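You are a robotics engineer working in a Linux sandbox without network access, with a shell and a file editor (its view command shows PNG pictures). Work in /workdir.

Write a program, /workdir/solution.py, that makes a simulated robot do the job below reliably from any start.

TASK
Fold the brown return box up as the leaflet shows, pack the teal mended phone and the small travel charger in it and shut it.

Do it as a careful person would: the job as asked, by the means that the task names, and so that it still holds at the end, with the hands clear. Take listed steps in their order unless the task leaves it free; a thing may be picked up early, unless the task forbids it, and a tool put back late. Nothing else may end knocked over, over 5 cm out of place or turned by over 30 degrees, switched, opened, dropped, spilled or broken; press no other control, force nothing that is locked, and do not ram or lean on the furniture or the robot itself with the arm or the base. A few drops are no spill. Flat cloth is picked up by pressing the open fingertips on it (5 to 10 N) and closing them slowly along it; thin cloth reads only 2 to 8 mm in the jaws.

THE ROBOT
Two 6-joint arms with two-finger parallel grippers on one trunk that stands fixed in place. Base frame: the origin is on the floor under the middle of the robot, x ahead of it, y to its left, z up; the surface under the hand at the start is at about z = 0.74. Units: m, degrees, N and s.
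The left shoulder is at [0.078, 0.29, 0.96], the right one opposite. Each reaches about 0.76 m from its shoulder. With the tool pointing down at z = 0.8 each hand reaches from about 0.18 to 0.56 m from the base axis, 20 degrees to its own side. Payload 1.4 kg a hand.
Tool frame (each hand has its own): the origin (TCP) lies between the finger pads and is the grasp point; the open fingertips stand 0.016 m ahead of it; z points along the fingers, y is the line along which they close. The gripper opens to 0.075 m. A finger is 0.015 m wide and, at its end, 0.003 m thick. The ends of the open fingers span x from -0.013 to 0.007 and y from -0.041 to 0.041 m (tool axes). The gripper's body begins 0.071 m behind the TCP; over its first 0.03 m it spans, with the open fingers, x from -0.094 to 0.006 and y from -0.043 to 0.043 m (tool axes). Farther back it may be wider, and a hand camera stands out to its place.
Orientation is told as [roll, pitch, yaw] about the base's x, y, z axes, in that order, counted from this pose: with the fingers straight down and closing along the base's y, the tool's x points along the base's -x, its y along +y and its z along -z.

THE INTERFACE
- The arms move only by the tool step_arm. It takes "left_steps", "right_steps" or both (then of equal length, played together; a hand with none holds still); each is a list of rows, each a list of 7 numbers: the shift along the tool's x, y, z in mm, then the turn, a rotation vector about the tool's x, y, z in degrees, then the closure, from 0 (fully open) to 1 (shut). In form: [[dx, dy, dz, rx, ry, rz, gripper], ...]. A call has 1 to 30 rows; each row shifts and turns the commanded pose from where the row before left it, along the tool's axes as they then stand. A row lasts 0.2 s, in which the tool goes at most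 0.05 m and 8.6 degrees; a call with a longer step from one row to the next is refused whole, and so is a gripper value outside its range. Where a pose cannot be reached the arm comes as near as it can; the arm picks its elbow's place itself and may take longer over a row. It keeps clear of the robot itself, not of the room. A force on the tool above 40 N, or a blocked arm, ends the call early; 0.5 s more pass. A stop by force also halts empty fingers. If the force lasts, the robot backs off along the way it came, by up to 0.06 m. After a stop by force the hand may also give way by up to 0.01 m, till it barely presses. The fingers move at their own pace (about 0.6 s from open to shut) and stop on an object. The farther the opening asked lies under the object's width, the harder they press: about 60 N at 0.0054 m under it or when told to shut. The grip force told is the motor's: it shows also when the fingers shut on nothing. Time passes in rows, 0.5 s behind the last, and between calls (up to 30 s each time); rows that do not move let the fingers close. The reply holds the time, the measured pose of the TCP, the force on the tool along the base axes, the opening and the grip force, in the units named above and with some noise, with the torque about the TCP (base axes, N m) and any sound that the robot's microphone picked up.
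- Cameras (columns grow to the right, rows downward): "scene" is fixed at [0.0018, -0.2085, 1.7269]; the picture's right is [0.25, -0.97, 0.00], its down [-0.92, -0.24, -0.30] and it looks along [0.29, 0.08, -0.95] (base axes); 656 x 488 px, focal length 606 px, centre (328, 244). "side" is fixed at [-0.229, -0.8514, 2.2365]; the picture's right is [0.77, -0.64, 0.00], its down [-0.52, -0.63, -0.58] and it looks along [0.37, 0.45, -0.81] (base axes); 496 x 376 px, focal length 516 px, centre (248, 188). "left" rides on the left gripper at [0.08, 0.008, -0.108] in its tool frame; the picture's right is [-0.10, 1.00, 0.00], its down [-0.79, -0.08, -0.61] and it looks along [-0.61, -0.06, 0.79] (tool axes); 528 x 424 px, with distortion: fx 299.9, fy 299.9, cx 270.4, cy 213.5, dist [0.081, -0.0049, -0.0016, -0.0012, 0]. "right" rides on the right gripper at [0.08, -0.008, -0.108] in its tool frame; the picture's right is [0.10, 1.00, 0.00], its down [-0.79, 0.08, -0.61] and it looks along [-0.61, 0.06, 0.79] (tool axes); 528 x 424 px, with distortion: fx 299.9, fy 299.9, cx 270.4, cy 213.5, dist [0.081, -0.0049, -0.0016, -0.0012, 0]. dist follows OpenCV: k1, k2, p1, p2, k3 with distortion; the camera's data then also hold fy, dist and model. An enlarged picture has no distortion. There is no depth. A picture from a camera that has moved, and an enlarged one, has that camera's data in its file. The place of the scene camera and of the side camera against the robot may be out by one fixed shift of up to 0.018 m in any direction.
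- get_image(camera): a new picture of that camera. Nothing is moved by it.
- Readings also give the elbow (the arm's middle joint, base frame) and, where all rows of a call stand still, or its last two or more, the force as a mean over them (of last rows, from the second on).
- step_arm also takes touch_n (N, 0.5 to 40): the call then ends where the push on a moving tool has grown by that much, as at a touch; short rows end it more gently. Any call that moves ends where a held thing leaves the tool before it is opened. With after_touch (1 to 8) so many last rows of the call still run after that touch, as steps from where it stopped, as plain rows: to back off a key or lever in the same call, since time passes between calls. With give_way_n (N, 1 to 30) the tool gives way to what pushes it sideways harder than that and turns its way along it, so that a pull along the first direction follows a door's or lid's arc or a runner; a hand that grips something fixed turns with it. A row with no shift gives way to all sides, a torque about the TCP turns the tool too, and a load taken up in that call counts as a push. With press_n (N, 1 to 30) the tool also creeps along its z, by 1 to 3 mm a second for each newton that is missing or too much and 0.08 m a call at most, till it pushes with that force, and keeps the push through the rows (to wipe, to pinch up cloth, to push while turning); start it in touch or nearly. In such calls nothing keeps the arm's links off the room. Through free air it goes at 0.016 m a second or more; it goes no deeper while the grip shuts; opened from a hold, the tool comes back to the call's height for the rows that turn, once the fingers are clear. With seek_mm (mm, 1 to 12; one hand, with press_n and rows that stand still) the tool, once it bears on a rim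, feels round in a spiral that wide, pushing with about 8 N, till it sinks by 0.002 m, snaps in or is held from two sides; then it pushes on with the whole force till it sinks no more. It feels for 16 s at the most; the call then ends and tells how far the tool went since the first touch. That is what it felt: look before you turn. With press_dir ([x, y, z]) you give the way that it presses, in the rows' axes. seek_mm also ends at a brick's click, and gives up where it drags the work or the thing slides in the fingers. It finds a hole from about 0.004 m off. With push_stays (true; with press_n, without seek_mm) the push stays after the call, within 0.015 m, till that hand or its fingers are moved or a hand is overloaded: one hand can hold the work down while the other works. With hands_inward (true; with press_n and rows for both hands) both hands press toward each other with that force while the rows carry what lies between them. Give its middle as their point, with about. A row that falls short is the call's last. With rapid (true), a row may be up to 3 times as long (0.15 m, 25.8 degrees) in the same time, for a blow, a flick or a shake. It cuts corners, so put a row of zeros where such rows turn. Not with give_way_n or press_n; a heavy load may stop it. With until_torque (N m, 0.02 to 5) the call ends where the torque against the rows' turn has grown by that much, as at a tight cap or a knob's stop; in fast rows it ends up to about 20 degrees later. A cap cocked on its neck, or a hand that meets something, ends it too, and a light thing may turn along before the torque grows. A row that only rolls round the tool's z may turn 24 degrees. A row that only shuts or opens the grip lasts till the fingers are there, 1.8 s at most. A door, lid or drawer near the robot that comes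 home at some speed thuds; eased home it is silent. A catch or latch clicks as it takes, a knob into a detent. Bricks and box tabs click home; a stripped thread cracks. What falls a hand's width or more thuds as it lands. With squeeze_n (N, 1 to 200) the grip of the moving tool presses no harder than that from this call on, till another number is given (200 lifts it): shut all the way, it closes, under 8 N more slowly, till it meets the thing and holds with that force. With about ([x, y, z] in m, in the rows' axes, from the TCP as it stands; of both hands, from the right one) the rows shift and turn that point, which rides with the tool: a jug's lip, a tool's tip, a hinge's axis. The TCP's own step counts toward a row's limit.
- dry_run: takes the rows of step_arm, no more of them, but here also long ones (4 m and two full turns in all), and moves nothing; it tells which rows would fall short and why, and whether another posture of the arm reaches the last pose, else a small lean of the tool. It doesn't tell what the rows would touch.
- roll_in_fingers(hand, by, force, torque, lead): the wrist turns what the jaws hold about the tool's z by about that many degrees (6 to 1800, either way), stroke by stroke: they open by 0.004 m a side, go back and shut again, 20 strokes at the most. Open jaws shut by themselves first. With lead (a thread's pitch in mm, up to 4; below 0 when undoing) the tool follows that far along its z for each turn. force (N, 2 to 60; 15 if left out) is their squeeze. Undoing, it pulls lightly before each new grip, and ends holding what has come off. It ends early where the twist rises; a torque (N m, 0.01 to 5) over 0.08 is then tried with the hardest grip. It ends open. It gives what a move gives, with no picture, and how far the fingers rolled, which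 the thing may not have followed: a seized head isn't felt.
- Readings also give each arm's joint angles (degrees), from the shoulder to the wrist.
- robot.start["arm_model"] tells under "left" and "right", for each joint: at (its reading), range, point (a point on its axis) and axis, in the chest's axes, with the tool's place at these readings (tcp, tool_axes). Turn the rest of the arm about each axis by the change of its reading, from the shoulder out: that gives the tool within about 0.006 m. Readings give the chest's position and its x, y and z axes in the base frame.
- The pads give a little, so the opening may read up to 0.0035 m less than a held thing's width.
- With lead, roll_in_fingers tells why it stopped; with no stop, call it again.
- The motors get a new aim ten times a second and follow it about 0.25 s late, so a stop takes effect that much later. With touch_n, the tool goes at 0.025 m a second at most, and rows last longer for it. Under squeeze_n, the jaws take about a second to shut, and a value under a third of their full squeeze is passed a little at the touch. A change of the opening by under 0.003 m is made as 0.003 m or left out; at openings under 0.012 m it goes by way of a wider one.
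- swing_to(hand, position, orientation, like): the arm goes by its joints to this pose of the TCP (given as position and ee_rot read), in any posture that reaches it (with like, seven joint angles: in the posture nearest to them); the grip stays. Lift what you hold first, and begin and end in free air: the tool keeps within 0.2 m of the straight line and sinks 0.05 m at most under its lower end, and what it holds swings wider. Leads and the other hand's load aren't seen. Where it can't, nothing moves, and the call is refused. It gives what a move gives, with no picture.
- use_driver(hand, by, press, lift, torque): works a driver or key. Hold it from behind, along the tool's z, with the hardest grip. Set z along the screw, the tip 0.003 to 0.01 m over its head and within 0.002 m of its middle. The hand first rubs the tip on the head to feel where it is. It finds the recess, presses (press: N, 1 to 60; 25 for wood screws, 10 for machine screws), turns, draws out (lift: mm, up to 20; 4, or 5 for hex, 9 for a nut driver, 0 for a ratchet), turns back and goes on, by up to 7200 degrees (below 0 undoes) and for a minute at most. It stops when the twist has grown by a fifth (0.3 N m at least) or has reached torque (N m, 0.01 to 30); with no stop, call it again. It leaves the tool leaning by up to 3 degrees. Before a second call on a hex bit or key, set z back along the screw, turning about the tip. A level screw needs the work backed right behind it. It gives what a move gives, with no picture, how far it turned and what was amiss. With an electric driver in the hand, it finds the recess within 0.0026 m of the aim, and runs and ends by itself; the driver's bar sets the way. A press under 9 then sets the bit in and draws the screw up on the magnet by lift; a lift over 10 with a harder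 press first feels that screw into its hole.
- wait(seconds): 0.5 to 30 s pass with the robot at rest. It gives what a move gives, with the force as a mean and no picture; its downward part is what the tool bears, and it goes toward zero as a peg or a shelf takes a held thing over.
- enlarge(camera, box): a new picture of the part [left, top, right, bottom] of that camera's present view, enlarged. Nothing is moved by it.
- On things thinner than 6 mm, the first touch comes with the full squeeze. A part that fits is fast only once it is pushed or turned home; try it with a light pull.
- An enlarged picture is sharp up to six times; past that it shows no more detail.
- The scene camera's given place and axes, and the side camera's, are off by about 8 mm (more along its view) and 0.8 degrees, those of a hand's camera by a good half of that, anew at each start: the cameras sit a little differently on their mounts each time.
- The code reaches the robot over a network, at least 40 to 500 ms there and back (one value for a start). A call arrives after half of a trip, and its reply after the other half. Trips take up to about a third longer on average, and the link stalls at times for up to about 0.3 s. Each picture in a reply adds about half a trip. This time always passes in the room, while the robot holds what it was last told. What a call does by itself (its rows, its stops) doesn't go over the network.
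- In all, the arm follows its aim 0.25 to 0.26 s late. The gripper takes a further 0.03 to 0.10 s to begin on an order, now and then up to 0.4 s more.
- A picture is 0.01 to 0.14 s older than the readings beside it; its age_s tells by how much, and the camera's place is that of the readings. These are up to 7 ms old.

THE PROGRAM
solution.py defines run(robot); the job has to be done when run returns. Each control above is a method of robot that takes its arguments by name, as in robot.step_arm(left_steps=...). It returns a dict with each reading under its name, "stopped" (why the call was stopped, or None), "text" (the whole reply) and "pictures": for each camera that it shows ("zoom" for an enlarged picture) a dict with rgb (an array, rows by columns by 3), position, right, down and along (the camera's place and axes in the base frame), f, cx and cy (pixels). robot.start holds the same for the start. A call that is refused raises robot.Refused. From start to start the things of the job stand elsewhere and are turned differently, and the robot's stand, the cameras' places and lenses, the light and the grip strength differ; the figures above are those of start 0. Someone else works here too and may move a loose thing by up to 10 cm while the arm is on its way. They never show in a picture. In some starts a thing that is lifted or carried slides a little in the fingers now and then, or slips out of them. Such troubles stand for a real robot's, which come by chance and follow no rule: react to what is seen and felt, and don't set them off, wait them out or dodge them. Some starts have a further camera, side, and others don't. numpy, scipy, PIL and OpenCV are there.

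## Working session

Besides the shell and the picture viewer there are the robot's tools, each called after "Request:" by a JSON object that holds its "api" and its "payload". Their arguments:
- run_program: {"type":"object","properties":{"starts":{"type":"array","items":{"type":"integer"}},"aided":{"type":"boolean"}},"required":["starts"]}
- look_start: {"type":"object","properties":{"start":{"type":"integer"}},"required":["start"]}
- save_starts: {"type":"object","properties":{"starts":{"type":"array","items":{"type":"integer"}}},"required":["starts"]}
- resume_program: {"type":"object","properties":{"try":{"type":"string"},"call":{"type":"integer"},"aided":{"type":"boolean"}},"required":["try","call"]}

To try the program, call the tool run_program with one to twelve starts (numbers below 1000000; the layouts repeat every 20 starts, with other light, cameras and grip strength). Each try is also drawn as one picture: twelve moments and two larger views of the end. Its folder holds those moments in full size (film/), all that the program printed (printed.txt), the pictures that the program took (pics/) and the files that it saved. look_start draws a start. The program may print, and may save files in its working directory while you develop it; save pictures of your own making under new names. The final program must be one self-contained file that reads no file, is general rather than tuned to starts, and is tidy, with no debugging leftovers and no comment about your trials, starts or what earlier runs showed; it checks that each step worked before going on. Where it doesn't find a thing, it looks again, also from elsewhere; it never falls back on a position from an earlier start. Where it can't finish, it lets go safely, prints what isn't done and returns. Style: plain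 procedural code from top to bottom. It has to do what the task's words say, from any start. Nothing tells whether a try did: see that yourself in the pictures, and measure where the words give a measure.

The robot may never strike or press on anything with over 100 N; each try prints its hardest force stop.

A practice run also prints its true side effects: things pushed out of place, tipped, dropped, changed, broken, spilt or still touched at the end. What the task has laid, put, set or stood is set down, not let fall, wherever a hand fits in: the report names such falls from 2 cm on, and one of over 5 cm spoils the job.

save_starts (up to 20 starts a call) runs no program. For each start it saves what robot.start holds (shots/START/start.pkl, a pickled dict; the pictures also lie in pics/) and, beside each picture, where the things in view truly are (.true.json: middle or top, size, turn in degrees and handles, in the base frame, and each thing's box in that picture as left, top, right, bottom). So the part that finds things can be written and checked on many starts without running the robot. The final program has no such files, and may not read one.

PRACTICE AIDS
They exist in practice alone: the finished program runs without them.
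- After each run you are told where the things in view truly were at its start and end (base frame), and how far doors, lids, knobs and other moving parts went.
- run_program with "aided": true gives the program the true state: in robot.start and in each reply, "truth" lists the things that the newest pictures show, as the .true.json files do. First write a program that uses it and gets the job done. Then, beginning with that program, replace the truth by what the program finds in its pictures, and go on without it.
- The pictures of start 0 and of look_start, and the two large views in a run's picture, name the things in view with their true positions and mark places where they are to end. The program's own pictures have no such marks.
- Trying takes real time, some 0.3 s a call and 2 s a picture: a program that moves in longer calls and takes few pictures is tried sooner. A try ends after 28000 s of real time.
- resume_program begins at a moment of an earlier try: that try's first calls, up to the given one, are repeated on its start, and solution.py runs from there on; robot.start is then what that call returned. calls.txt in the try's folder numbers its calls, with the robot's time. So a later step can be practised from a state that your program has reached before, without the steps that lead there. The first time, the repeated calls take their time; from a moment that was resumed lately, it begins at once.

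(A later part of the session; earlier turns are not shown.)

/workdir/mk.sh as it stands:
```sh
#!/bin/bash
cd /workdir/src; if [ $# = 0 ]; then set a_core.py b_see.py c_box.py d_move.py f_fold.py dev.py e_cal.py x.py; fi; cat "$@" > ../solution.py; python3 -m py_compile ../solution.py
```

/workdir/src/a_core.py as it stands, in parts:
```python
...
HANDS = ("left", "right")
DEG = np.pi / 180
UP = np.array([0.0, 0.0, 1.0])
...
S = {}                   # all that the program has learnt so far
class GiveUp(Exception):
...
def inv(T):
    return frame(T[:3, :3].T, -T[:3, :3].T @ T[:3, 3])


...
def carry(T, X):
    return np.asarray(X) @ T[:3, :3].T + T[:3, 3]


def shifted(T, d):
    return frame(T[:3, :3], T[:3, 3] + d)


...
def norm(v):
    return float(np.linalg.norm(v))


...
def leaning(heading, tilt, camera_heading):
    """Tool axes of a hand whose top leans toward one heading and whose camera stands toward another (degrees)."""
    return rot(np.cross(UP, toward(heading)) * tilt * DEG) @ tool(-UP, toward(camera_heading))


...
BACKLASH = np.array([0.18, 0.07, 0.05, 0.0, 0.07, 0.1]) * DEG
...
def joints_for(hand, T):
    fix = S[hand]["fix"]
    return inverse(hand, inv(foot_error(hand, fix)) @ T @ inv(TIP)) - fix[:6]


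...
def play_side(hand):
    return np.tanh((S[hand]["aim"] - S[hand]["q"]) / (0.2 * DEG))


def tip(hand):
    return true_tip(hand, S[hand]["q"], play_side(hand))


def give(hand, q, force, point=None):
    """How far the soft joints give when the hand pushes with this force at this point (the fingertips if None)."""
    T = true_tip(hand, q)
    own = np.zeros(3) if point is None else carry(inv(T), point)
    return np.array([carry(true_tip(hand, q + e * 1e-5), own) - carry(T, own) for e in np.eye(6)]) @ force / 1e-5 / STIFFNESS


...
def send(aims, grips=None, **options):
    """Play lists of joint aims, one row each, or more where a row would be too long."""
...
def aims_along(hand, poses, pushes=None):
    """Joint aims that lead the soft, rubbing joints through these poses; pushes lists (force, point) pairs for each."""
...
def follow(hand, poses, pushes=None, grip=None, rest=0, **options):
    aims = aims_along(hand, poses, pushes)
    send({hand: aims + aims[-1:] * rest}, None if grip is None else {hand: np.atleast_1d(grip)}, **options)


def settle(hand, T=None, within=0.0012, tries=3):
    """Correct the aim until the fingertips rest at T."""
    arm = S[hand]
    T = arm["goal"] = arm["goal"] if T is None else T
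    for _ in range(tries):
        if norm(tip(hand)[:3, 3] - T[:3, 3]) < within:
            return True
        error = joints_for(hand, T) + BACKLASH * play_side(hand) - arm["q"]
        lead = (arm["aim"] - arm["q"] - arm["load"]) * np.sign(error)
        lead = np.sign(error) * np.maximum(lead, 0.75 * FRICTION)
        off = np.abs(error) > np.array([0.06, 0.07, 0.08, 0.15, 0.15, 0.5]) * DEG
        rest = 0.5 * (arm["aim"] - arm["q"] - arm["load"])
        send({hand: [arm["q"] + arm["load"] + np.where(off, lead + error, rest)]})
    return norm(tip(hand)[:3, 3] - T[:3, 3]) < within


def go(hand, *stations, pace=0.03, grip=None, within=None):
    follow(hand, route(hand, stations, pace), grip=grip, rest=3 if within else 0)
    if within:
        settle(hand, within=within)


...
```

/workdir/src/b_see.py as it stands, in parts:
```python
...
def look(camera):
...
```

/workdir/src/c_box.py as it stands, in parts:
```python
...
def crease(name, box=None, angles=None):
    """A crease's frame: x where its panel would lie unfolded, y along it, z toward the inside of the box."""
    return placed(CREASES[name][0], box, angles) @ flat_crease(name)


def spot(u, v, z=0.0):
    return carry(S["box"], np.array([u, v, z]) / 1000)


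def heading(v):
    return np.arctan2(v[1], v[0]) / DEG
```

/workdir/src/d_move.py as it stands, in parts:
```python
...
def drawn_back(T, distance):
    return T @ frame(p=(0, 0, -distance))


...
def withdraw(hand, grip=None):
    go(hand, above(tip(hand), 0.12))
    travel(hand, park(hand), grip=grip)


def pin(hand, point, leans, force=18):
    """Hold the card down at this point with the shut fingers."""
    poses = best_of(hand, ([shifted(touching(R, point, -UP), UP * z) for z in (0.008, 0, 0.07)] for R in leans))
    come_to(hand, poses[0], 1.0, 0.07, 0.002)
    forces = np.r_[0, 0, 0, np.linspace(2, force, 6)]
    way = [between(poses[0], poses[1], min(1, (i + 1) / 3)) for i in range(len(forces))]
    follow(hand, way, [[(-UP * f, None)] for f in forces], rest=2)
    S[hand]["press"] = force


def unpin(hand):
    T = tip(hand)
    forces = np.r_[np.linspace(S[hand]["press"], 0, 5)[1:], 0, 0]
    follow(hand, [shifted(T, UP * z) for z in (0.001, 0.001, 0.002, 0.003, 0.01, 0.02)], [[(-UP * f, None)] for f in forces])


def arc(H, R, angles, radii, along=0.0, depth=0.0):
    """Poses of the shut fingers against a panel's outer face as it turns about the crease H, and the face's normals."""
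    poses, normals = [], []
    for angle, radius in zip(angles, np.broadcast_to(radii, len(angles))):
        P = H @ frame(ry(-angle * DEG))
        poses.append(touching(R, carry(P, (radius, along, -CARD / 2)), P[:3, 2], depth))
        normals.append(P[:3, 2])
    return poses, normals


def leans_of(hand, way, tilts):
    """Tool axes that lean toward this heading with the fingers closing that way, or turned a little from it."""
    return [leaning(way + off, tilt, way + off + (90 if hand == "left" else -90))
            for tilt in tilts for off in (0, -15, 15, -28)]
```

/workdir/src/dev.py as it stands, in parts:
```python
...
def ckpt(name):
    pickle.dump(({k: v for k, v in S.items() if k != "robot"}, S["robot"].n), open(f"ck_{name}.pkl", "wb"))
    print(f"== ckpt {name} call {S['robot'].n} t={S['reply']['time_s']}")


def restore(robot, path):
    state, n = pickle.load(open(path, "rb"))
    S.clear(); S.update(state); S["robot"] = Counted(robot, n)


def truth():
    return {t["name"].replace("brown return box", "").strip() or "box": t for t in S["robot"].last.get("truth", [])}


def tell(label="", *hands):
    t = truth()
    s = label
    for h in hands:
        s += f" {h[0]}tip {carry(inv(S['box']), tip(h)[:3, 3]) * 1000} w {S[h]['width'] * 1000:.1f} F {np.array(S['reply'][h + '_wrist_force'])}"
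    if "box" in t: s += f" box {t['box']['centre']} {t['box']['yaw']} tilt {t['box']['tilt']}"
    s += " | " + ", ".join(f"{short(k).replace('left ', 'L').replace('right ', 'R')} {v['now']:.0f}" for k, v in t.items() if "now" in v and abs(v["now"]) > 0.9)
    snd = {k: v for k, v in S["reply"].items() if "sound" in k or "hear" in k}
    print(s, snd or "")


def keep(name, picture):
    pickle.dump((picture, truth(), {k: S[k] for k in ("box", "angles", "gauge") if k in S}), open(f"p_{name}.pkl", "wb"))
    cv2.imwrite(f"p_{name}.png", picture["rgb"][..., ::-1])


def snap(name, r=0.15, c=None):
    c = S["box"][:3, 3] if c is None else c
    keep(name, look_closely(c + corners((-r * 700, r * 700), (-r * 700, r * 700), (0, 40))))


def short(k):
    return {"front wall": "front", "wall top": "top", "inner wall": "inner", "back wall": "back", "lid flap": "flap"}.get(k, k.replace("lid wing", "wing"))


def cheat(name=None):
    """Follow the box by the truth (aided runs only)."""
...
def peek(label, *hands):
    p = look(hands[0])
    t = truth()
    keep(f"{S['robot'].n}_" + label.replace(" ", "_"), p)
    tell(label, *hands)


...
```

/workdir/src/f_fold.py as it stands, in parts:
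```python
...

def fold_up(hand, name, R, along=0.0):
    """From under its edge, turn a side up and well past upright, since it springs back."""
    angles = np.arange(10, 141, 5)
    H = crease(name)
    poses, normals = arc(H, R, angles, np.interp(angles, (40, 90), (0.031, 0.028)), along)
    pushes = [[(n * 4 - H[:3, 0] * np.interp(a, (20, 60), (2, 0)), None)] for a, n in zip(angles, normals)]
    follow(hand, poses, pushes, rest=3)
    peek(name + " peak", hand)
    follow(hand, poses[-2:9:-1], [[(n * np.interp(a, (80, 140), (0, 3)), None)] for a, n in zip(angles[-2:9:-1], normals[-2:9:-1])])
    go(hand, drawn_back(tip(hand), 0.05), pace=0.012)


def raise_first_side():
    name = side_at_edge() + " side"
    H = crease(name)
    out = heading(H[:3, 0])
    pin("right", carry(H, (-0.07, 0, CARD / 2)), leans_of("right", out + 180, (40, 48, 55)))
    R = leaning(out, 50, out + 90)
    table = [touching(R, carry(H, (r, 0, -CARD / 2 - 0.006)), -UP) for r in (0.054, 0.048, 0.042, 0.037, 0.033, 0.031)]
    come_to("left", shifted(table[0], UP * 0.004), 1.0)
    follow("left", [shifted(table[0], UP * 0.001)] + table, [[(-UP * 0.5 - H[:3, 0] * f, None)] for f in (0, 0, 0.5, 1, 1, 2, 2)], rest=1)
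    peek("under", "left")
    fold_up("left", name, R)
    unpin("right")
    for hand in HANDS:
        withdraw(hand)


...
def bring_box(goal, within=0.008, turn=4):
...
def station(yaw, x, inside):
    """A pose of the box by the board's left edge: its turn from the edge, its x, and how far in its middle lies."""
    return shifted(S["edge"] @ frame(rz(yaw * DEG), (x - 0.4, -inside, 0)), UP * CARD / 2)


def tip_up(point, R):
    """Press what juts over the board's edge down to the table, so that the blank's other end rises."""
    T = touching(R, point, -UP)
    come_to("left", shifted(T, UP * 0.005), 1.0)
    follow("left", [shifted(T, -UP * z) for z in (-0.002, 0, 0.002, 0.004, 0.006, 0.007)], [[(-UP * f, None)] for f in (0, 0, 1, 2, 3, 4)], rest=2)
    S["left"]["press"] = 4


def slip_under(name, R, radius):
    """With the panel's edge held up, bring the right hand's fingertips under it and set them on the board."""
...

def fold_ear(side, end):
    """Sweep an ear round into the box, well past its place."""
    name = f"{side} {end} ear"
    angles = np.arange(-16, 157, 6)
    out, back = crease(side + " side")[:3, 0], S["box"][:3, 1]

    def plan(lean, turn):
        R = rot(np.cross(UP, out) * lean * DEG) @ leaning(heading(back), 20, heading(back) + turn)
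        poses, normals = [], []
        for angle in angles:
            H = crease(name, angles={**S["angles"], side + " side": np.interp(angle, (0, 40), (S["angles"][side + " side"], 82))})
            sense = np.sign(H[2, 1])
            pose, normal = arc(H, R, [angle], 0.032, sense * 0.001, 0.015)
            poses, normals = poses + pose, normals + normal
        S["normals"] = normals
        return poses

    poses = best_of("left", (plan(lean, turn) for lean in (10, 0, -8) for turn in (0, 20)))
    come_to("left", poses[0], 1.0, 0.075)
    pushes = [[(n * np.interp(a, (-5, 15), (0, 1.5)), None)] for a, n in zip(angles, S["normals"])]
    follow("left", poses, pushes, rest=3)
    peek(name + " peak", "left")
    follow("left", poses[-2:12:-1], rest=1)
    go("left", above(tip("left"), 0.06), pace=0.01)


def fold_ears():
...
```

Request:
{"api": "resume_program", "payload": {"try": "025_start6", "call": 70, "aided": true}}

```text
start 6: the program ran to its end; ended at 196 s after 60 calls; force stops 0; side effects: return box is still touched; return box right side is still touched; parcel work board is still touched; picture: runs/027_start6/film.png
truly, at the start (base frame, m): brown return box middle [0.405, 0.143, 0.747], turned -92.0 degrees; teal mended phone middle [0.484, -0.181, 0.754], turned -107.0 degrees; brown return box inside top [0.407, 0.143, 0.749], turned -92.0 degrees; small travel charger middle [0.29, -0.237, 0.757], turned 96.0 degrees; brown return box left front ear middle [0.327, 0.247, 0.747], turned to -0.0 degrees (shut 90.0, open 0.0); brown return box left side middle [0.409, 0.244, 0.747], turned to -0.0 degrees (shut 90.0, open 0.0); brown return box inner wall middle [0.278, 0.148, 0.747], turned to 0.0 degrees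 (shut 90.0, open 0.0); brown return box left back ear middle [0.489, 0.241, 0.747], turned to 0.0 degrees (shut 90.0, open 0.0); brown return box wall top middle [0.301, 0.147, 0.747], turned to 0.0 degrees (shut 90.0, open 0.0); brown return box front wall middle [0.324, 0.146, 0.747], turned to -0.0 degrees (shut 90.0, open 0.0)
truly, at the end (base frame, m): brown return box middle [0.367, 0.17, 0.747], turned -88.0 degrees; teal mended phone middle [0.484, -0.181, 0.754], turned -107.0 degrees; brown return box inside top [0.369, 0.17, 0.749], turned -88.0 degrees; small travel charger middle [0.29, -0.237, 0.757], turned 96.0 degrees; brown return box right side middle [0.371, 0.078, 0.764], turned to 58.4 degrees (shut 90.0, open 0.0); brown return box right front ear middle [0.288, 0.075, 0.764], turned to 0.0 degrees (shut 90.0, open 0.0); brown return box back wall middle [0.448, 0.173, 0.747], turned to 0.0 degrees (shut 90.0, open 0.0); brown return box front wall middle [0.286, 0.167, 0.747], turned to 0.1 degrees (shut 90.0, open 0.0); brown return box right back ear middle [0.451, 0.081, 0.764], turned to 0.0 degrees (shut 90.0, open 0.0); brown return box left side middle [0.364, 0.258, 0.766], turned to 69.6 degrees (shut 90.0, open 0.0); brown return box wall top middle [0.263, 0.166, 0.747], turned to 0.0 degrees (shut 90.0, open 0.0); brown return box left back ear middle [0.444, 0.261, 0.765], turned to -0.0 degrees (shut 90.0, open 0.0); brown return box left front ear middle [0.281, 0.255, 0.766], turned to -0.1 degrees (shut 90.0, open 0.0); brown return box inner wall middle [0.24, 0.165, 0.747], turned to 0.0 degrees (shut 90.0, open 0.0); brown return box lid middle [0.524, 0.176, 0.747], turned to -0.0 degrees (shut 90.0, open 0.0); brown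 return box right lid wing middle [0.53, 0.085, 0.747], turned to 0.0 degrees (shut 90.0, open 0.0)
truly, parts that move: brown return box left front ear turns from 90 (shut) to 0 (open) degrees: -0 at the start, -0.1 to -0 on the way, -0.1 at the end; brown return box left side turns from 90 (shut) to 0 (open) degrees: -0 at the start, -0 to 71.7 on the way, 69.6 at the end; brown return box inner wall turns from 90 (shut) to 0 (open) degrees: 0 at the start, 0 to 0 on the way, 0 at the end; brown return box left back ear turns from 90 (shut) to 0 (open) degrees: 0 at the start, 0 to 0 on the way, -0 at the end; brown return box wall top turns from 90 (shut) to 0 (open) degrees: 0 at the start, 0 to 0 on the way, 0 at the end; brown return box front wall turns from 90 (shut) to 0 (open) degrees: -0 at the start, -0 to 1 on the way, 0.1 at the end; brown return box back wall turns from 90 (shut) to 0 (open) degrees: 0 at the start, 0 to 2.5 on the way, 0 at the end; brown return box left lid wing turns from 90 (shut) to 0 (open) degrees: 0 at the start, 0 to 1.5 on the way, 1.5 at the end
slid box [0.366, 0.164, 0.747] -87.0 tilt 0 | Lside 70 
tipped ltip [-73.8  -2.1  -5.5] w 0.0 F [-0.5  0.9  9.4] box [0.366, 0.165, 0.755] -87.0 tilt 9 | Lside 70, back 2, Lwing 1 
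under rtip [113.5  -0.   -3.5] w 0.0 F [-2.5 -0.9  4.8] box [0.366, 0.165, 0.755] -87.0 tilt 9 | Lside 70, front 1, back 2, Lwing 1 
pinned ltip [ 3.4 -0.2 -1.8] w 0.0 F [-0.3  2.2 25.2] rtip [113.5   0.9  -3.7] w 0.0 F [-1.5 -1.9  7.4] box [0.366, 0.166, 0.747] -87.0 tilt 0 | Rside 14, Lside 70 
== ckpt pinned call 112 t=182.7
20 [111.6   0.    7.9] [ 1.1 -3.  -0.7 -1.2 -4.1  1.5]  rtip [109.6   0.4   7. ] w 0.0 F [ 2.4 -3.3 -4.3] box [0.366, 0.167, 0.747] -88.0 tilt 0 | Rside 28, Lside 70 
35 [108.6   0.   15.3] [ 1.  -2.9 -1.8 -0.7 -2.8  1.5]  rtip [105.4   0.8  14.9] w 0.0 F [ 1.1 -2.  -4.9] box [0.366, 0.167, 0.747] -88.0 tilt 0 | Rside 40, Lside 70 
50 [103.3   0.   21.4] [ 1.1 -2.6 -2.1 -0.4 -2.3  1.3]  rtip [101.5   0.5  19.3] w 0.0 F [ 1.  -3.7 -3.8] box [0.366, 0.167, 0.747] -88.0 tilt 0 | Rside 49, Lside 70 
65 [96.5  0.  25.6] [ 1.4 -2.4 -2.  -1.2 -2.1  1.8]  rtip [99.4 -0.1 19.9] w 0.0 F [ 0.5 -3.2 -4. ] box [0.366, 0.167, 0.747] -88.0 tilt 0 | Rside 51, Lside 70 
80 [88.9  0.  27.7] [ 1.5  0.1 -2.1 -1.7 -2.   1.3]  rtip [93.3 -1.  21.7] w 0.0 F [-2.5 -6.8 -0.2] box [0.366, 0.167, 0.747] -88.0 tilt 0 | Rside 62, Lside 70 
95 [81.1  0.  28.1] [ 1.6  0.8 -1.8 -2.3 -1.1  1.3]  rtip [86.2 -0.8 22.1] w 0.0 F [-2.  -5.7 -0.2] box [0.367, 0.168, 0.747] -88.0 tilt 0 | Rside 75, Lside 70 
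110 [73.3  0.  26.8] [ 1.6  1.1 -1.8 -2.8 -0.8  1.5]  rtip [80.8 -1.3 17.8] w 0.0 F [-1.5 -8.   1. ] box [0.367, 0.168, 0.747] -88.0 tilt 0 | Rside 85, Lside 70 
125 [66.2  0.  23.5] [ 1.9  1.  -1.9 -2.8 -1.   1.8]  rtip [80.7 -1.7  5.7] w 0.0 F [-2.3 -8.2  1.5] box [0.367, 0.169, 0.747] -88.0 tilt 0 | Rside 65, Lside 70 
140 [60.8 -0.  18.8] [ 1.7  1.3 -1.5 -3.5 -1.   1.7]  rtip [78.5 -3.1 -2. ] w 0.0 F [-3.2 -8.8  3. ] box [0.367, 0.17, 0.747] -88.0 tilt 0 | Rside 58, Lside 70
```

```bash
cd /workdir && python3 - <<'E'
s=open('src/a_core.py').read()
s=s.replace('''def settle(hand, T=None''','''def track(hand, poses, pushes, piece=3, most=7.0):
    """Follow a path against a load: after every few rows, what the joints lag behind is added to their aims."""
    arm = S[hand]
    aims, extra = aims_along(hand, poses, pushes), np.zeros(6)
    limit = np.abs([give(hand, arm["q"], most * e) for e in np.eye(3)]).max(0)
    for i in range(0, len(poses), piece):
        part = aims[i:i + piece]
        send({hand: [a + extra for a in part]})
        lag = joints_for(hand, poses[i + len(part) - 1]) + BACKLASH * play_side(hand) - arm["q"]
        extra = np.clip(extra + 0.7 * lag, -limit, limit)
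        if S.get("trace"): print("   ", i, inbox_(tip(hand)[:3, 3]), inbox_(tip(hand)[:3, 3]) - inbox_(poses[i + len(part) - 1][:3, 3]), extra / DEG)
    arm["load"] = arm["load"] + extra


def ease_off(hand, poses):
    """Follow these poses while the push that the hand has built up fades away."""
    load = S[hand]["load"]
    aims = aims_along(hand, poses)
    send({hand: [a + load * share for a, share in zip(aims, np.linspace(1, 0, len(aims) + 1)[1:])]})


def settle(hand, T=None''')
s=s.replace('''        error = joints_for(hand, T) + BACKLASH''','''        if norm(tip(hand)[:3, 3] - T[:3, 3]) > 0.014:
            raise GiveUp(f"something is in the way of the {hand} hand")
        error = joints_for(hand, T) + BACKLASH''')
open('src/a_core.py','w').write(s)
s=open('src/d_move.py').read()
a=s.index('def unpin'); b=s.index('def arc(')
s=s[:a]+'''def unpin(hand):
    T = tip(hand)
    ease_off(hand, [shifted(T, UP * z) for z in (0.001, 0.001, 0.002, 0.003)])
    go(hand, shifted(T, UP * 0.02), pace=0.01)


'''+s[b:]
s=s.replace('''    S[hand]["press"] = force
''','')
open('src/d_move.py','w').write(s)
s=open('src/f_fold.py').read()
s=s.replace('''    S["left"]["press"] = 4
''','')
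a=s.index('def fold_up'); b=s.index('def raise_first_side')
s=s[:a]+'''def fold_up(hand, name, R, along=0.0):
    """From under its edge, turn a side up and well past upright, since it springs back."""
    angles = np.r_[np.arange(10, 139, 4), 138, 138, 138]
    H = crease(name)
    poses, normals = arc(H, R, angles, 0.0305, along)
    pushes = [[(n * 5 - H[:3, 0] * np.interp(a, (20, 50), (1.5, 0)), None)] for a, n in zip(angles, normals)]
    track(hand, poses, pushes)
    peek(name + " peak", hand)
    ease_off(hand, poses[-5:15:-1])
    go(hand, drawn_back(tip(hand), 0.05), pace=0.008)


'''+s[b:]
s=s.replace('''    follow("left", poses, pushes, rest=3)
    peek(name + " peak", "left")
    follow("left", poses[-2:12:-1], rest=1)
''','''    track("left", poses, pushes, most=3)
    peek(name + " peak", "left")
    ease_off("left", poses[-4:14:-1])
''').replace("angles = np.arange(-16, 157, 6)","angles = np.r_[np.arange(-16, 159, 6), 158, 158, 158]")
s=s.replace('''            fold_ear(side, end)
''','''            fold_ear(side, end)
            peek("done", "left")
''')
open('src/f_fold.py','w').write(s)
s=open('src/dev.py').read()
s+='''

def inbox_(p):
    return carry(inv(S["box"]), p) * 1000
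'''
open('src/dev.py','w').write(s)
E
cat > src/x.py <<'E'


def run(robot):
    restore(robot, "/workdir/runs/027_start6/ck_pinned.pkl")
    S["trace"] = True
    out = heading(crease("right side")[:3, 0])
    fold_up("right", "right side", leaning(out, 50, out - 90))
    S["trace"] = False
    unpin("left")
    for hand in HANDS:
        withdraw(hand)
    cheat("side2")
    ckpt("side2")
    assert S["angles"]["right side"] > 60
    bring_box(station(0, 0.35, 0.072))
    ckpt("turned")
    fold_ears()
    cheat("ears")
    ckpt("ears")
E
./mk.sh
```

```text
(no output)
```

Request:
{"api": "resume_program", "payload": {"try": "027_start6", "call": 112, "aided": true}}

```text
start 6: the program crashed; ended at 217 s after 22 calls; force stops 0; side effects: none; picture: runs/028_start6/film.png
truly, at the start (base frame, m): brown return box middle [0.405, 0.143, 0.747], turned -92.0 degrees; teal mended phone middle [0.484, -0.181, 0.754], turned -107.0 degrees; brown return box inside top [0.407, 0.143, 0.749], turned -92.0 degrees; small travel charger middle [0.29, -0.237, 0.757], turned 96.0 degrees; brown return box left front ear middle [0.327, 0.247, 0.747], turned to -0.0 degrees (shut 90.0, open 0.0); brown return box left side middle [0.409, 0.244, 0.747], turned to -0.0 degrees (shut 90.0, open 0.0); brown return box inner wall middle [0.278, 0.148, 0.747], turned to 0.0 degrees (shut 90.0, open 0.0); brown return box left back ear middle [0.489, 0.241, 0.747], turned to 0.0 degrees (shut 90.0, open 0.0); brown return box wall top middle [0.301, 0.147, 0.747], turned to 0.0 degrees (shut 90.0, open 0.0); brown return box front wall middle [0.324, 0.146, 0.747], turned to -0.0 degrees (shut 90.0, open 0.0)
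truly, at the end (base frame, m): brown return box middle [0.369, 0.174, 0.747], turned -89.0 degrees; teal mended phone middle [0.484, -0.181, 0.754], turned -107.0 degrees; brown return box inside top [0.37, 0.174, 0.749], turned -89.0 degrees; small travel charger middle [0.29, -0.237, 0.757], turned 96.0 degrees; brown return box left front ear middle [0.284, 0.261, 0.766], turned to -0.1 degrees (shut 90.0, open 0.0); brown return box left side middle [0.367, 0.262, 0.766], turned to 69.6 degrees (shut 90.0, open 0.0); brown return box inner wall middle [0.242, 0.171, 0.747], turned to 0.0 degrees (shut 90.0, open 0.0); brown return box wall top middle [0.264, 0.172, 0.747], turned to 0.0 degrees (shut 90.0, open 0.0); brown return box left back ear middle [0.447, 0.264, 0.766], turned to -0.0 degrees (shut 90.0, open 0.0); brown return box front wall middle [0.287, 0.172, 0.747], turned to 0.0 degrees (shut 90.0, open 0.0); brown return box left lid wing middle [0.526, 0.269, 0.748], turned to 1.4 degrees (shut 90.0, open 0.0); brown return box back wall middle [0.45, 0.176, 0.747], turned to -0.0 degrees (shut 90.0, open 0.0); brown return box right front ear middle [0.288, 0.083, 0.765], turned to 0.0 degrees (shut 90.0, open 0.0)
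truly, parts that move: brown return box left front ear turns from 90 (shut) to 0 (open) degrees: -0 at the start, -0.1 to -0 on the way, -0.1 at the end; brown return box left side turns from 90 (shut) to 0 (open) degrees: -0 at the start, -0 to 71.7 on the way, 69.6 at the end; brown return box inner wall turns from 90 (shut) to 0 (open) degrees: 0 at the start, 0 to 0 on the way, 0 at the end; brown return box left back ear turns from 90 (shut) to 0 (open) degrees: 0 at the start, 0 to 0 on the way, -0 at the end; brown return box wall top turns from 90 (shut) to 0 (open) degrees: 0 at the start, 0 to 0 on the way, 0 at the end; brown return box front wall turns from 90 (shut) to 0 (open) degrees: -0 at the start, -0 to 1 on the way, 0 at the end; brown return box back wall turns from 90 (shut) to 0 (open) degrees: 0 at the start, 0 to 2.5 on the way, -0 at the end; brown return box left lid wing turns from 90 (shut) to 0 (open) degrees: 0 at the start, 0 to 1.5 on the way, 1.4 at the end
    0 [108.4   0.7   9.6] [-3.   0.7  2.9] [-0.1  0.   0.1  0.4  0.4 -0.2]
    3 [106.9   0.7  12.7] [-2.5  0.7 -0. ] [-0.1 -0.3  0.2  1.2  0.8 -0.4]
    6 [103.6   0.3  18.1] [-2.5  0.3 -0. ] [-0.3 -0.4  0.1  1.9  0.9 -0.6]
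    9 [102.8   0.2  19.9] [ 1.   0.2 -3.1] [-0.3 -0.5 -0.   2.1  0.6 -0.6]
    12 [99.1 -0.3 23.5] [ 2.7 -0.3 -3.2] [-0.3 -0.5 -0.1  1.6 -0.1 -0.3]
    15 [92.9 -0.6 27. ] [ 2.6 -0.6 -2.3] [-0.3 -0.4 -0.1  1.  -0.6  0. ]
    18 [85.2 -1.3 31.6] [ 1.6 -1.3  1.1] [-0.3 -0.1 -0.1  0.1 -0.9  0.1]
    21 [77.6 -2.7 28.5] [ 0.7 -2.7 -1.7] [-0.4 -0.1 -0.3 -0.  -1.  -0.1]
    24 [70.6  0.5 28.1] [ 0.2  0.5 -0.4] [-0.3 -0.3 -0.2 -0.  -0.8  0.1]
    27 [67.4 -0.4 20.8] [ 3.2 -0.4 -4.4] [-0.1 -0.5 -0.4 -0.1 -1.   0.1]
    30 [61.8  1.2 19.8] [ 2.3  1.2 -1.4] [ 0.  -0.5 -0.3 -0.4 -1.1  0.4]
    33 [60.   1.3 19.6] [ 0.5  1.3 -1.6] [ 0.  -0.7 -0.1 -0.5 -1.4  0.4]
right side peak rtip [60.   1.3 19.6] w 0.0 F [-0.1 -4.   2.4] box [0.367, 0.172, 0.747] -88.0 tilt 0 | Rside 126, Lside 70 
side2 box [0.369, 0.174, 0.747] -89.0 tilt 0 | Lside 70, Lwing 1 
== ckpt side2 call 134 t=216.3
Traceback (most recent call last):
  File "solution.py", line 1139, in run
    assert S["angles"]["right side"] > 60
           ^^^^^^^^^^^^^^^^^^^^^^^^^^^^^^
AssertionError
```

```bash
cd /workdir && python3 - <<'E'
s=open('src/dev.py').read()
s=s.replace('''    s = label
''','''    s = label
    for k, v in t.items():
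        if "now" in v and "peak" not in label and "angles" in S: S["angles"][short(k)] = v["now"]
''')
open('src/dev.py','w').write(s)
s=open('src/f_fold.py').read()
s=s.replace("np.r_[np.arange(10, 139, 4), 138, 138, 138]","np.r_[np.arange(10, 147, 4), 146]")
s=s.replace('''    go(hand, drawn_back(tip(hand), 0.05), pace=0.008)
''','''    go(hand, drawn_back(tip(hand), 0.05), pace=0.008)
    peek("done", hand)
''')
open('src/f_fold.py','w').write(s)
E
cat > src/x.py <<'E'


def run(robot):
    restore(robot, "/workdir/runs/028_start6/ck_side2.pkl")
    S["angles"]["right side"] = 66
    bring_box(station(0, 0.35, 0.072))
    ckpt("turned")
    fold_ears()
    cheat("ears")
    ckpt("ears")
E
./mk.sh
```

```text
(no output)
```

Request:
{"api": "resume_program", "payload": {"try": "028_start6", "call": 134, "aided": true}}

```text
start 6: the program ran to its end; ended at 388 s after 117 calls; force stops 0; side effects: none; picture: runs/029_start6/film.png
truly, at the start (base frame, m): brown return box middle [0.405, 0.143, 0.747], turned -92.0 degrees; teal mended phone middle [0.484, -0.181, 0.754], turned -107.0 degrees; brown return box inside top [0.407, 0.143, 0.749], turned -92.0 degrees; small travel charger middle [0.29, -0.237, 0.757], turned 96.0 degrees; brown return box left front ear middle [0.327, 0.247, 0.747], turned to -0.0 degrees (shut 90.0, open 0.0); brown return box left side middle [0.409, 0.244, 0.747], turned to -0.0 degrees (shut 90.0, open 0.0); brown return box inner wall middle [0.278, 0.148, 0.747], turned to 0.0 degrees (shut 90.0, open 0.0); brown return box left back ear middle [0.489, 0.241, 0.747], turned to 0.0 degrees (shut 90.0, open 0.0); brown return box wall top middle [0.301, 0.147, 0.747], turned to 0.0 degrees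 (shut 90.0, open 0.0); brown return box front wall middle [0.324, 0.146, 0.747], turned to -0.0 degrees (shut 90.0, open 0.0)
truly, at the end (base frame, m): brown return box middle [0.344, 0.143, 0.748], turned 2.0 degrees; teal mended phone middle [0.484, -0.181, 0.754], turned -107.0 degrees; brown return box inside top [0.344, 0.145, 0.749], turned 2.0 degrees; small travel charger middle [0.29, -0.237, 0.757], turned 96.0 degrees; brown return box lid flap middle [0.337, 0.372, 0.744], turned to -0.0 degrees (shut 90.0, open 0.0); brown return box left lid wing middle [0.248, 0.3, 0.746], turned to 1.3 degrees (shut 90.0, open 0.0); brown return box lid middle [0.339, 0.301, 0.746], turned to -0.7 degrees (shut 90.0, open 0.0); brown return box left back ear middle [0.268, 0.214, 0.772], turned to 50.3 degrees (shut 90.0, open 0.0); brown return box back wall middle [0.341, 0.225, 0.747], turned to -0.8 degrees (shut 90.0, open 0.0); brown return box right lid wing middle [0.43, 0.306, 0.746], turned to 0.1 degrees (shut 90.0, open 0.0); brown return box right back ear middle [0.412, 0.208, 0.775], turned to 79.0 degrees (shut 90.0, open 0.0); brown return box left side middle [0.254, 0.141, 0.766], turned to 66.0 degrees (shut 90.0, open 0.0); brown return box left front ear middle [0.278, 0.08, 0.775], turned to 83.5 degrees (shut 90.0, open 0.0); brown return box right side middle [0.434, 0.146, 0.765], turned to 63.6 degrees (shut 90.0, open 0.0)
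truly, parts that move: brown return box left front ear turns from 90 (shut) to 0 (open) degrees: -0 at the start, -0.1 to 155.8 on the way, 83.5 at the end; brown return box left side turns from 90 (shut) to 0 (open) degrees: -0 at the start, -0 to 99.5 on the way, 66 at the end; brown return box inner wall turns from 90 (shut) to 0 (open) degrees: 0 at the start, 0 to 1.3 on the way, 0.1 at the end; brown return box left back ear turns from 90 (shut) to 0 (open) degrees: 0 at the start, 0 to 78.1 on the way, 50.3 at the end; brown return box wall top turns from 90 (shut) to 0 (open) degrees: 0 at the start, -0.2 to 0.4 on the way, -0.1 at the end; brown return box front wall turns from 90 (shut) to 0 (open) degrees: -0 at the start, -2.2 to 0.7 on the way, -0 at the end; brown return box right side turns from 90 (shut) to 0 (open) degrees: 13.9 at the start, 13.9 to 125.6 on the way, 63.6 at the end; brown return box back wall turns from 90 (shut) to 0 (open) degrees: 0 at the start, -5.3 to 0.1 on the way, -0.8 at the end
slid box [0.342, 0.141, 0.748] 1.0 tilt 0 | Lwing 1, Lside 69, Rside 67 
== ckpt turned call 148 t=244.0
left back ear peak ltip [-59.9  18.5  26.3] w 0.0 F [ 1.9 -0.7 -1.2] box [0.343, 0.141, 0.747] 1.0 tilt 0 | Lside 69, Lback ear 66, Rside 67, Lwing 1 
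done ltip [-54.9  80.4  60.6] w 0.0 F [-0.1  0.6 -1.9] box [0.343, 0.141, 0.747] 2.0 tilt 0 | Lback ear 50, Rside 67, Lside 67, Lwing 1 
right back ear peak ltip [60.8 32.6 23.6] w 0.0 F [-3.6  0.6  1.8] box [0.343, 0.142, 0.747] 2.0 tilt 0 | Rback ear 144, Rside 69, Rfront ear -2, Lside 67, Lback ear 50 
done ltip [58.9 80.6 56.7] w 0.0 F [ 0.7 -0.2 -0.9] box [0.343, 0.142, 0.747] 2.0 tilt 0 | Rback ear 79, Rfront ear -2, Rside 65, Lside 67, Lback ear 50 
left front ear peak ltip [-65.6 -30.1  23.3] w 0.0 F [ 1.  -1.4 -1.2] box [0.344, 0.143, 0.747] 2.0 tilt 0 | Lfront ear 153, Lside 68, Lback ear 50, Rfront ear -1, Rside 65, Rback ear 79, Lwing 1 
done ltip [-53.9 -80.4  58.5] w 0.0 F [-0.8 -1.  -1.8] box [0.344, 0.143, 0.747] 2.0 tilt 0 | Lfront ear 84, Lside 66, Rfront ear -1, Lback ear 50, Rside 65, Rback ear 79, Lwing 1 
right front ear peak ltip [ 64.2 -33.3  24.3] w 0.0 F [-3.4 -0.9  1.4] box [0.344, 0.143, 0.747] 2.0 tilt 0 | Rfront ear 145, Rside 69, Rback ear 79, Lfront ear 84, Lside 66, Lback ear 50 
done ltip [ 57.9 -78.9  54.8] w 0.0 F [ 0.  -1.2 -0.6] box [0.344, 0.143, 0.747] 2.0 tilt 0 | Rfront ear 80, Rside 64, Lfront ear 84, Rback ear 79, Lside 66, Lback ear 50 
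ears box [0.344, 0.143, 0.748] 2.0 tilt 0 | Lwing 1, Lback ear 50, Rback ear 79, Lside 66, Lfront ear 84, Rside 64 
== ckpt ears call 251 t=387.4
```

```bash
cd /workdir && cat >> src/f_fold.py <<'E'


def roll_front():
    H = crease("front")
    out = heading(H[:3, 0])
    tip_up(spot(0, 100, 1.4), leaning(out + 180, 5, out - 90))
    peek("tipped", "left")
    R = leaning(out, 50, out - 90)
    slip_under("front", R, 0.076)
    unpin("left")
    pin("left", spot(0, 12, 1.4), leans_of("left", out + 180, (42,)))
    peek("pinned", "left", "right")
    ckpt("fpin")
    poses, normals = arc(H, R, np.arange(6, 91, 3), 0.075)
    pushes = [[(n * 3, None)] for n in normals]
    more, normals = arc(crease("top", angles={**S["angles"], "front": 90}), R, np.arange(4, 101, 4), 0.035)
    track("right", poses + more, pushes + [[(n * 5.5, None)] for n in normals])
    ckpt("rolled")
E
python3 - <<'E'
s=open('/workdir/src/a_core.py').read()
import re
s=re.sub(r'        if S.get\("trace"\).*\n','        if S.get("trace"): trace(hand, poses[i + len(part) - 1])\n',s)
open('/workdir/src/a_core.py','w').write(s)
s=open('/workdir/src/dev.py').read()
s+='''

def trace(hand, T):
    p = look(S["trace"] if S["trace"] in HANDS else hand)
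    keep(f"{S['robot'].n}_tr", p)
    t = truth()
    print("  ", inbox_(tip(hand)[:3, 3]), inbox_(tip(hand)[:3, 3]) - inbox_(T[:3, 3]), "F", inbox_(np.array(S["reply"][hand + "_wrist_force"]) / 1000 + S["box"][:3, 3]),
          ", ".join(f"{short(k).replace('left ', 'L').replace('right ', 'R')} {v['now']:.0f}" for k, v in t.items() if "now" in v and abs(v["now"]) > 2.9 and any(w in k for w in S.get("watch", [""]))))
'''
open('/workdir/src/dev.py','w').write(s)
E
cat > src/x.py <<'E'


def run(robot):
    restore(robot, "/workdir/runs/029_start6/ck_ears.pkl")
    S["trace"] = "left"
    S["watch"] = ["front", "top", "inner", "side"]
    roll_front()
    snap("rolled", .12)
E
./mk.sh
```

```text
(no output)
```

Request:
{"api": "resume_program", "payload": {"try": "029_start6", "call": 251, "aided": true}}

```text
start 6: the program ran to its end; ended at 446 s after 59 calls; force stops 0; side effects: return box is still touched; return box inner is still touched; return box right back ear is still touched; picture: runs/030_start6/film.png
truly, at the start (base frame, m): brown return box middle [0.405, 0.143, 0.747], turned -92.0 degrees; teal mended phone middle [0.484, -0.181, 0.754], turned -107.0 degrees; brown return box inside top [0.407, 0.143, 0.749], turned -92.0 degrees; small travel charger middle [0.29, -0.237, 0.757], turned 96.0 degrees; brown return box left front ear middle [0.327, 0.247, 0.747], turned to -0.0 degrees (shut 90.0, open 0.0); brown return box left side middle [0.409, 0.244, 0.747], turned to -0.0 degrees (shut 90.0, open 0.0); brown return box inner wall middle [0.278, 0.148, 0.747], turned to 0.0 degrees (shut 90.0, open 0.0); brown return box left back ear middle [0.489, 0.241, 0.747], turned to 0.0 degrees (shut 90.0, open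 0.0); brown return box wall top middle [0.301, 0.147, 0.747], turned to 0.0 degrees (shut 90.0, open 0.0); brown return box front wall middle [0.324, 0.146, 0.747], turned to -0.0 degrees (shut 90.0, open 0.0)
truly, at the end (base frame, m): brown return box middle [0.344, 0.145, 0.747], turned 2.0 degrees; teal mended phone middle [0.484, -0.181, 0.754], turned -107.0 degrees; brown return box inside top [0.344, 0.147, 0.749], turned 2.0 degrees; small travel charger middle [0.29, -0.237, 0.757], turned 96.0 degrees; brown return box wall top middle [0.346, 0.102, 0.784], turned to 60.1 degrees (shut 90.0, open 0.0); brown return box inner wall middle [0.345, 0.124, 0.785], turned to 8.3 degrees (shut 90.0, open 0.0); brown return box front wall middle [0.347, 0.091, 0.766], turned to 111.6 degrees (shut 90.0, open 0.0); brown return box back wall middle [0.341, 0.226, 0.747], turned to -0.2 degrees (shut 90.0, open 0.0); brown return box left front ear middle [0.264, 0.105, 0.769], turned to 153.9 degrees (shut 90.0, open 0.0); brown return box right front ear middle [0.427, 0.112, 0.769], turned to 154.3 degrees (shut 90.0, open 0.0); brown return box right side middle [0.435, 0.149, 0.765], turned to 61.0 degrees (shut 90.0, open 0.0); brown return box right back ear middle [0.42, 0.224, 0.771], turned to 38.1 degrees (shut 90.0, open 0.0); brown return box left back ear middle [0.265, 0.214, 0.773], turned to 50.3 degrees (shut 90.0, open 0.0); brown return box left side middle [0.253, 0.141, 0.764], turned to 59.5 degrees (shut 90.0, open 0.0); brown return box lid middle [0.338, 0.302, 0.747], turned to -0.5 degrees (shut 90.0, open 0.0); brown return box right lid wing middle [0.429, 0.309, 0.747], turned to 0.1 degrees (shut 90.0, open 0.0)
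truly, parts that move: brown return box left front ear turns from 90 (shut) to 0 (open) degrees: -0 at the start, -0.1 to 155.8 on the way, 153.9 at the end; brown return box left side turns from 90 (shut) to 0 (open) degrees: -0 at the start, -0 to 99.5 on the way, 59.5 at the end; brown return box inner wall turns from 90 (shut) to 0 (open) degrees: 0 at the start, 0 to 13.2 on the way, 8.3 at the end; brown return box left back ear turns from 90 (shut) to 0 (open) degrees: 0 at the start, 0 to 78.1 on the way, 50.3 at the end; brown return box wall top turns from 90 (shut) to 0 (open) degrees: 0 at the start, -0.2 to 60.1 on the way, 60.1 at the end; brown return box front wall turns from 90 (shut) to 0 (open) degrees: -0 at the start, -2.2 to 111.6 on the way, 111.6 at the end; brown return box left lid wing turns from 90 (shut) to 0 (open) degrees: 1.4 at the start, 1.3 to 1.4 on the way, 1.3 at the end; brown return box back wall turns from 90 (shut) to 0 (open) degrees: -0 at the start, -5.3 to 0.7 on the way, -0.2 at the end
= ckpt fpin call 273 t=418.9
   [   1.3 -135.1   16.3] [1.3 0.5 3.4] F [ 2.3 -1.3 -2.3] inner 6, top 7, front 13, Rside 69, Lside 66, Rfront ear 79, Lfront ear 84
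   [   1.9 -130.3   27.9] [1.9 2.4 3.7] F [ 0.4 -2.2 -2.6] inner 7, top 8, front 20, Rside 69, Lside 66, Rfront ear 79, Lfront ear 84
   [   1.9 -127.1   34.2] [ 1.9  0.9 -0.7] F [ 0.6 -2.2 -2.9] inner 7, top 8, front 25, Rside 69, Lside 66, Rfront ear 79, Lfront ear 84
   [   1.4 -120.4   45.4] [1.4 1.4 0.6] F [ 0.4 -2.7 -2.8] inner 7, top 8, front 34, Rside 69, Lside 66, Rfront ear 79, Lfront ear 84
   [  -1.6 -113.8   52.7] [-1.6  0.2 -1.1] F [ 0.  -1.9 -2.9] inner 7, top 8, front 42, Rside 69, Lside 66, Lfront ear 84, Rfront ear 79
   [  -1.6 -105.2   60.2] [-1.6 -0.3 -1.2] F [-0.1 -1.7 -2.3] inner 7, top 8, front 50, Rside 69, Lside 66, Lfront ear 84, Rfront ear 79
   [ -1.8 -94.4  67.4] [-1.8  0.2  0. ] F [ 0.4 -2.4 -1.6] inner 7, top 8, front 59, Rside 69, Lfront ear 84, Lside 66, Rfront ear 79
   [ -0.9 -82.7  75.4] [-0.9  0.8  3.6] F [-2.1 -2.7  0.4] inner 7, top 8, front 68, Rside 69, Lfront ear 84, Lside 66, Rfront ear 80
   [ -0.1 -70.3  79.3] [-0.1  1.5  5. ] F [-2.  -4.3  3.2] inner 7, top 8, front 76, Rside 69, Lfront ear 84, Rfront ear 84, Lside 66
   [ -0.  -52.   80.2] [-0.   9.2  6. ] F [-2.8 -2.1  1.8] inner 7, top 8, front 89, Rside 69, Lfront ear 90, Rfront ear 90, Lside 66
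   [  1.5 -49.   78.3] [1.5 4.5 5.1] F [-2.4 -3.   3.5] inner 7, top 8, front 92, Rside 69, Rfront ear 94, Lfront ear 94, Lside 66
   [  2.1 -41.3  76. ] [2.1 4.9 5.5] F [-2.4 -1.7  5.9] inner 8, top 10, front 96, Rside 69, Rfront ear 105, Lfront ear 103, Lside 66
   [  2.6 -36.5  73.6] [2.6 3.2 7.3] F [-2.4 -1.1  7.1] inner 11, top 13, front 96, Rside 69, Rfront ear 108, Lfront ear 106, Lside 66
   [  2.6 -36.8  57. ] [ 2.6 -2.1 -4.6] F [-0.8 -2.5  6.3] inner 12, top 24, front 99, Rfront ear 121, Lfront ear 115, Rside 69, Lside 66
   [  1.3 -39.2  49.5] [ 1.3 -8.3 -6.4] F [-0.6 -2.9  7.9] inner 9, top 23, front 104, Lfront ear 131, Rside 69, Rfront ear 143, Lside 64
   [  0.7 -36.3  46.3] [ 0.7 -8.1 -3.2] F [-1.6 -3.9 10.4] inner 8, top 27, front 107, Lfront ear 141, Rside 67, Rfront ear 152, Lside 62
   [  0.6 -30.5  39.3] [ 0.6 -3.8 -3.5] F [-2.4 -3.   8.5] top 53, inner 8, front 110, Lfront ear 146, Rfront ear 153, Rside 64, Lside 60
   [  0.7 -28.4  35.8] [ 0.7 -1.7  0.1] F [-1.5 -2.6 10.1] top 60, inner 8, front 112, Lfront ear 154, Rfront ear 154, Rside 61, Lside 60
== ckpt rolled call 309 t=445.1
```

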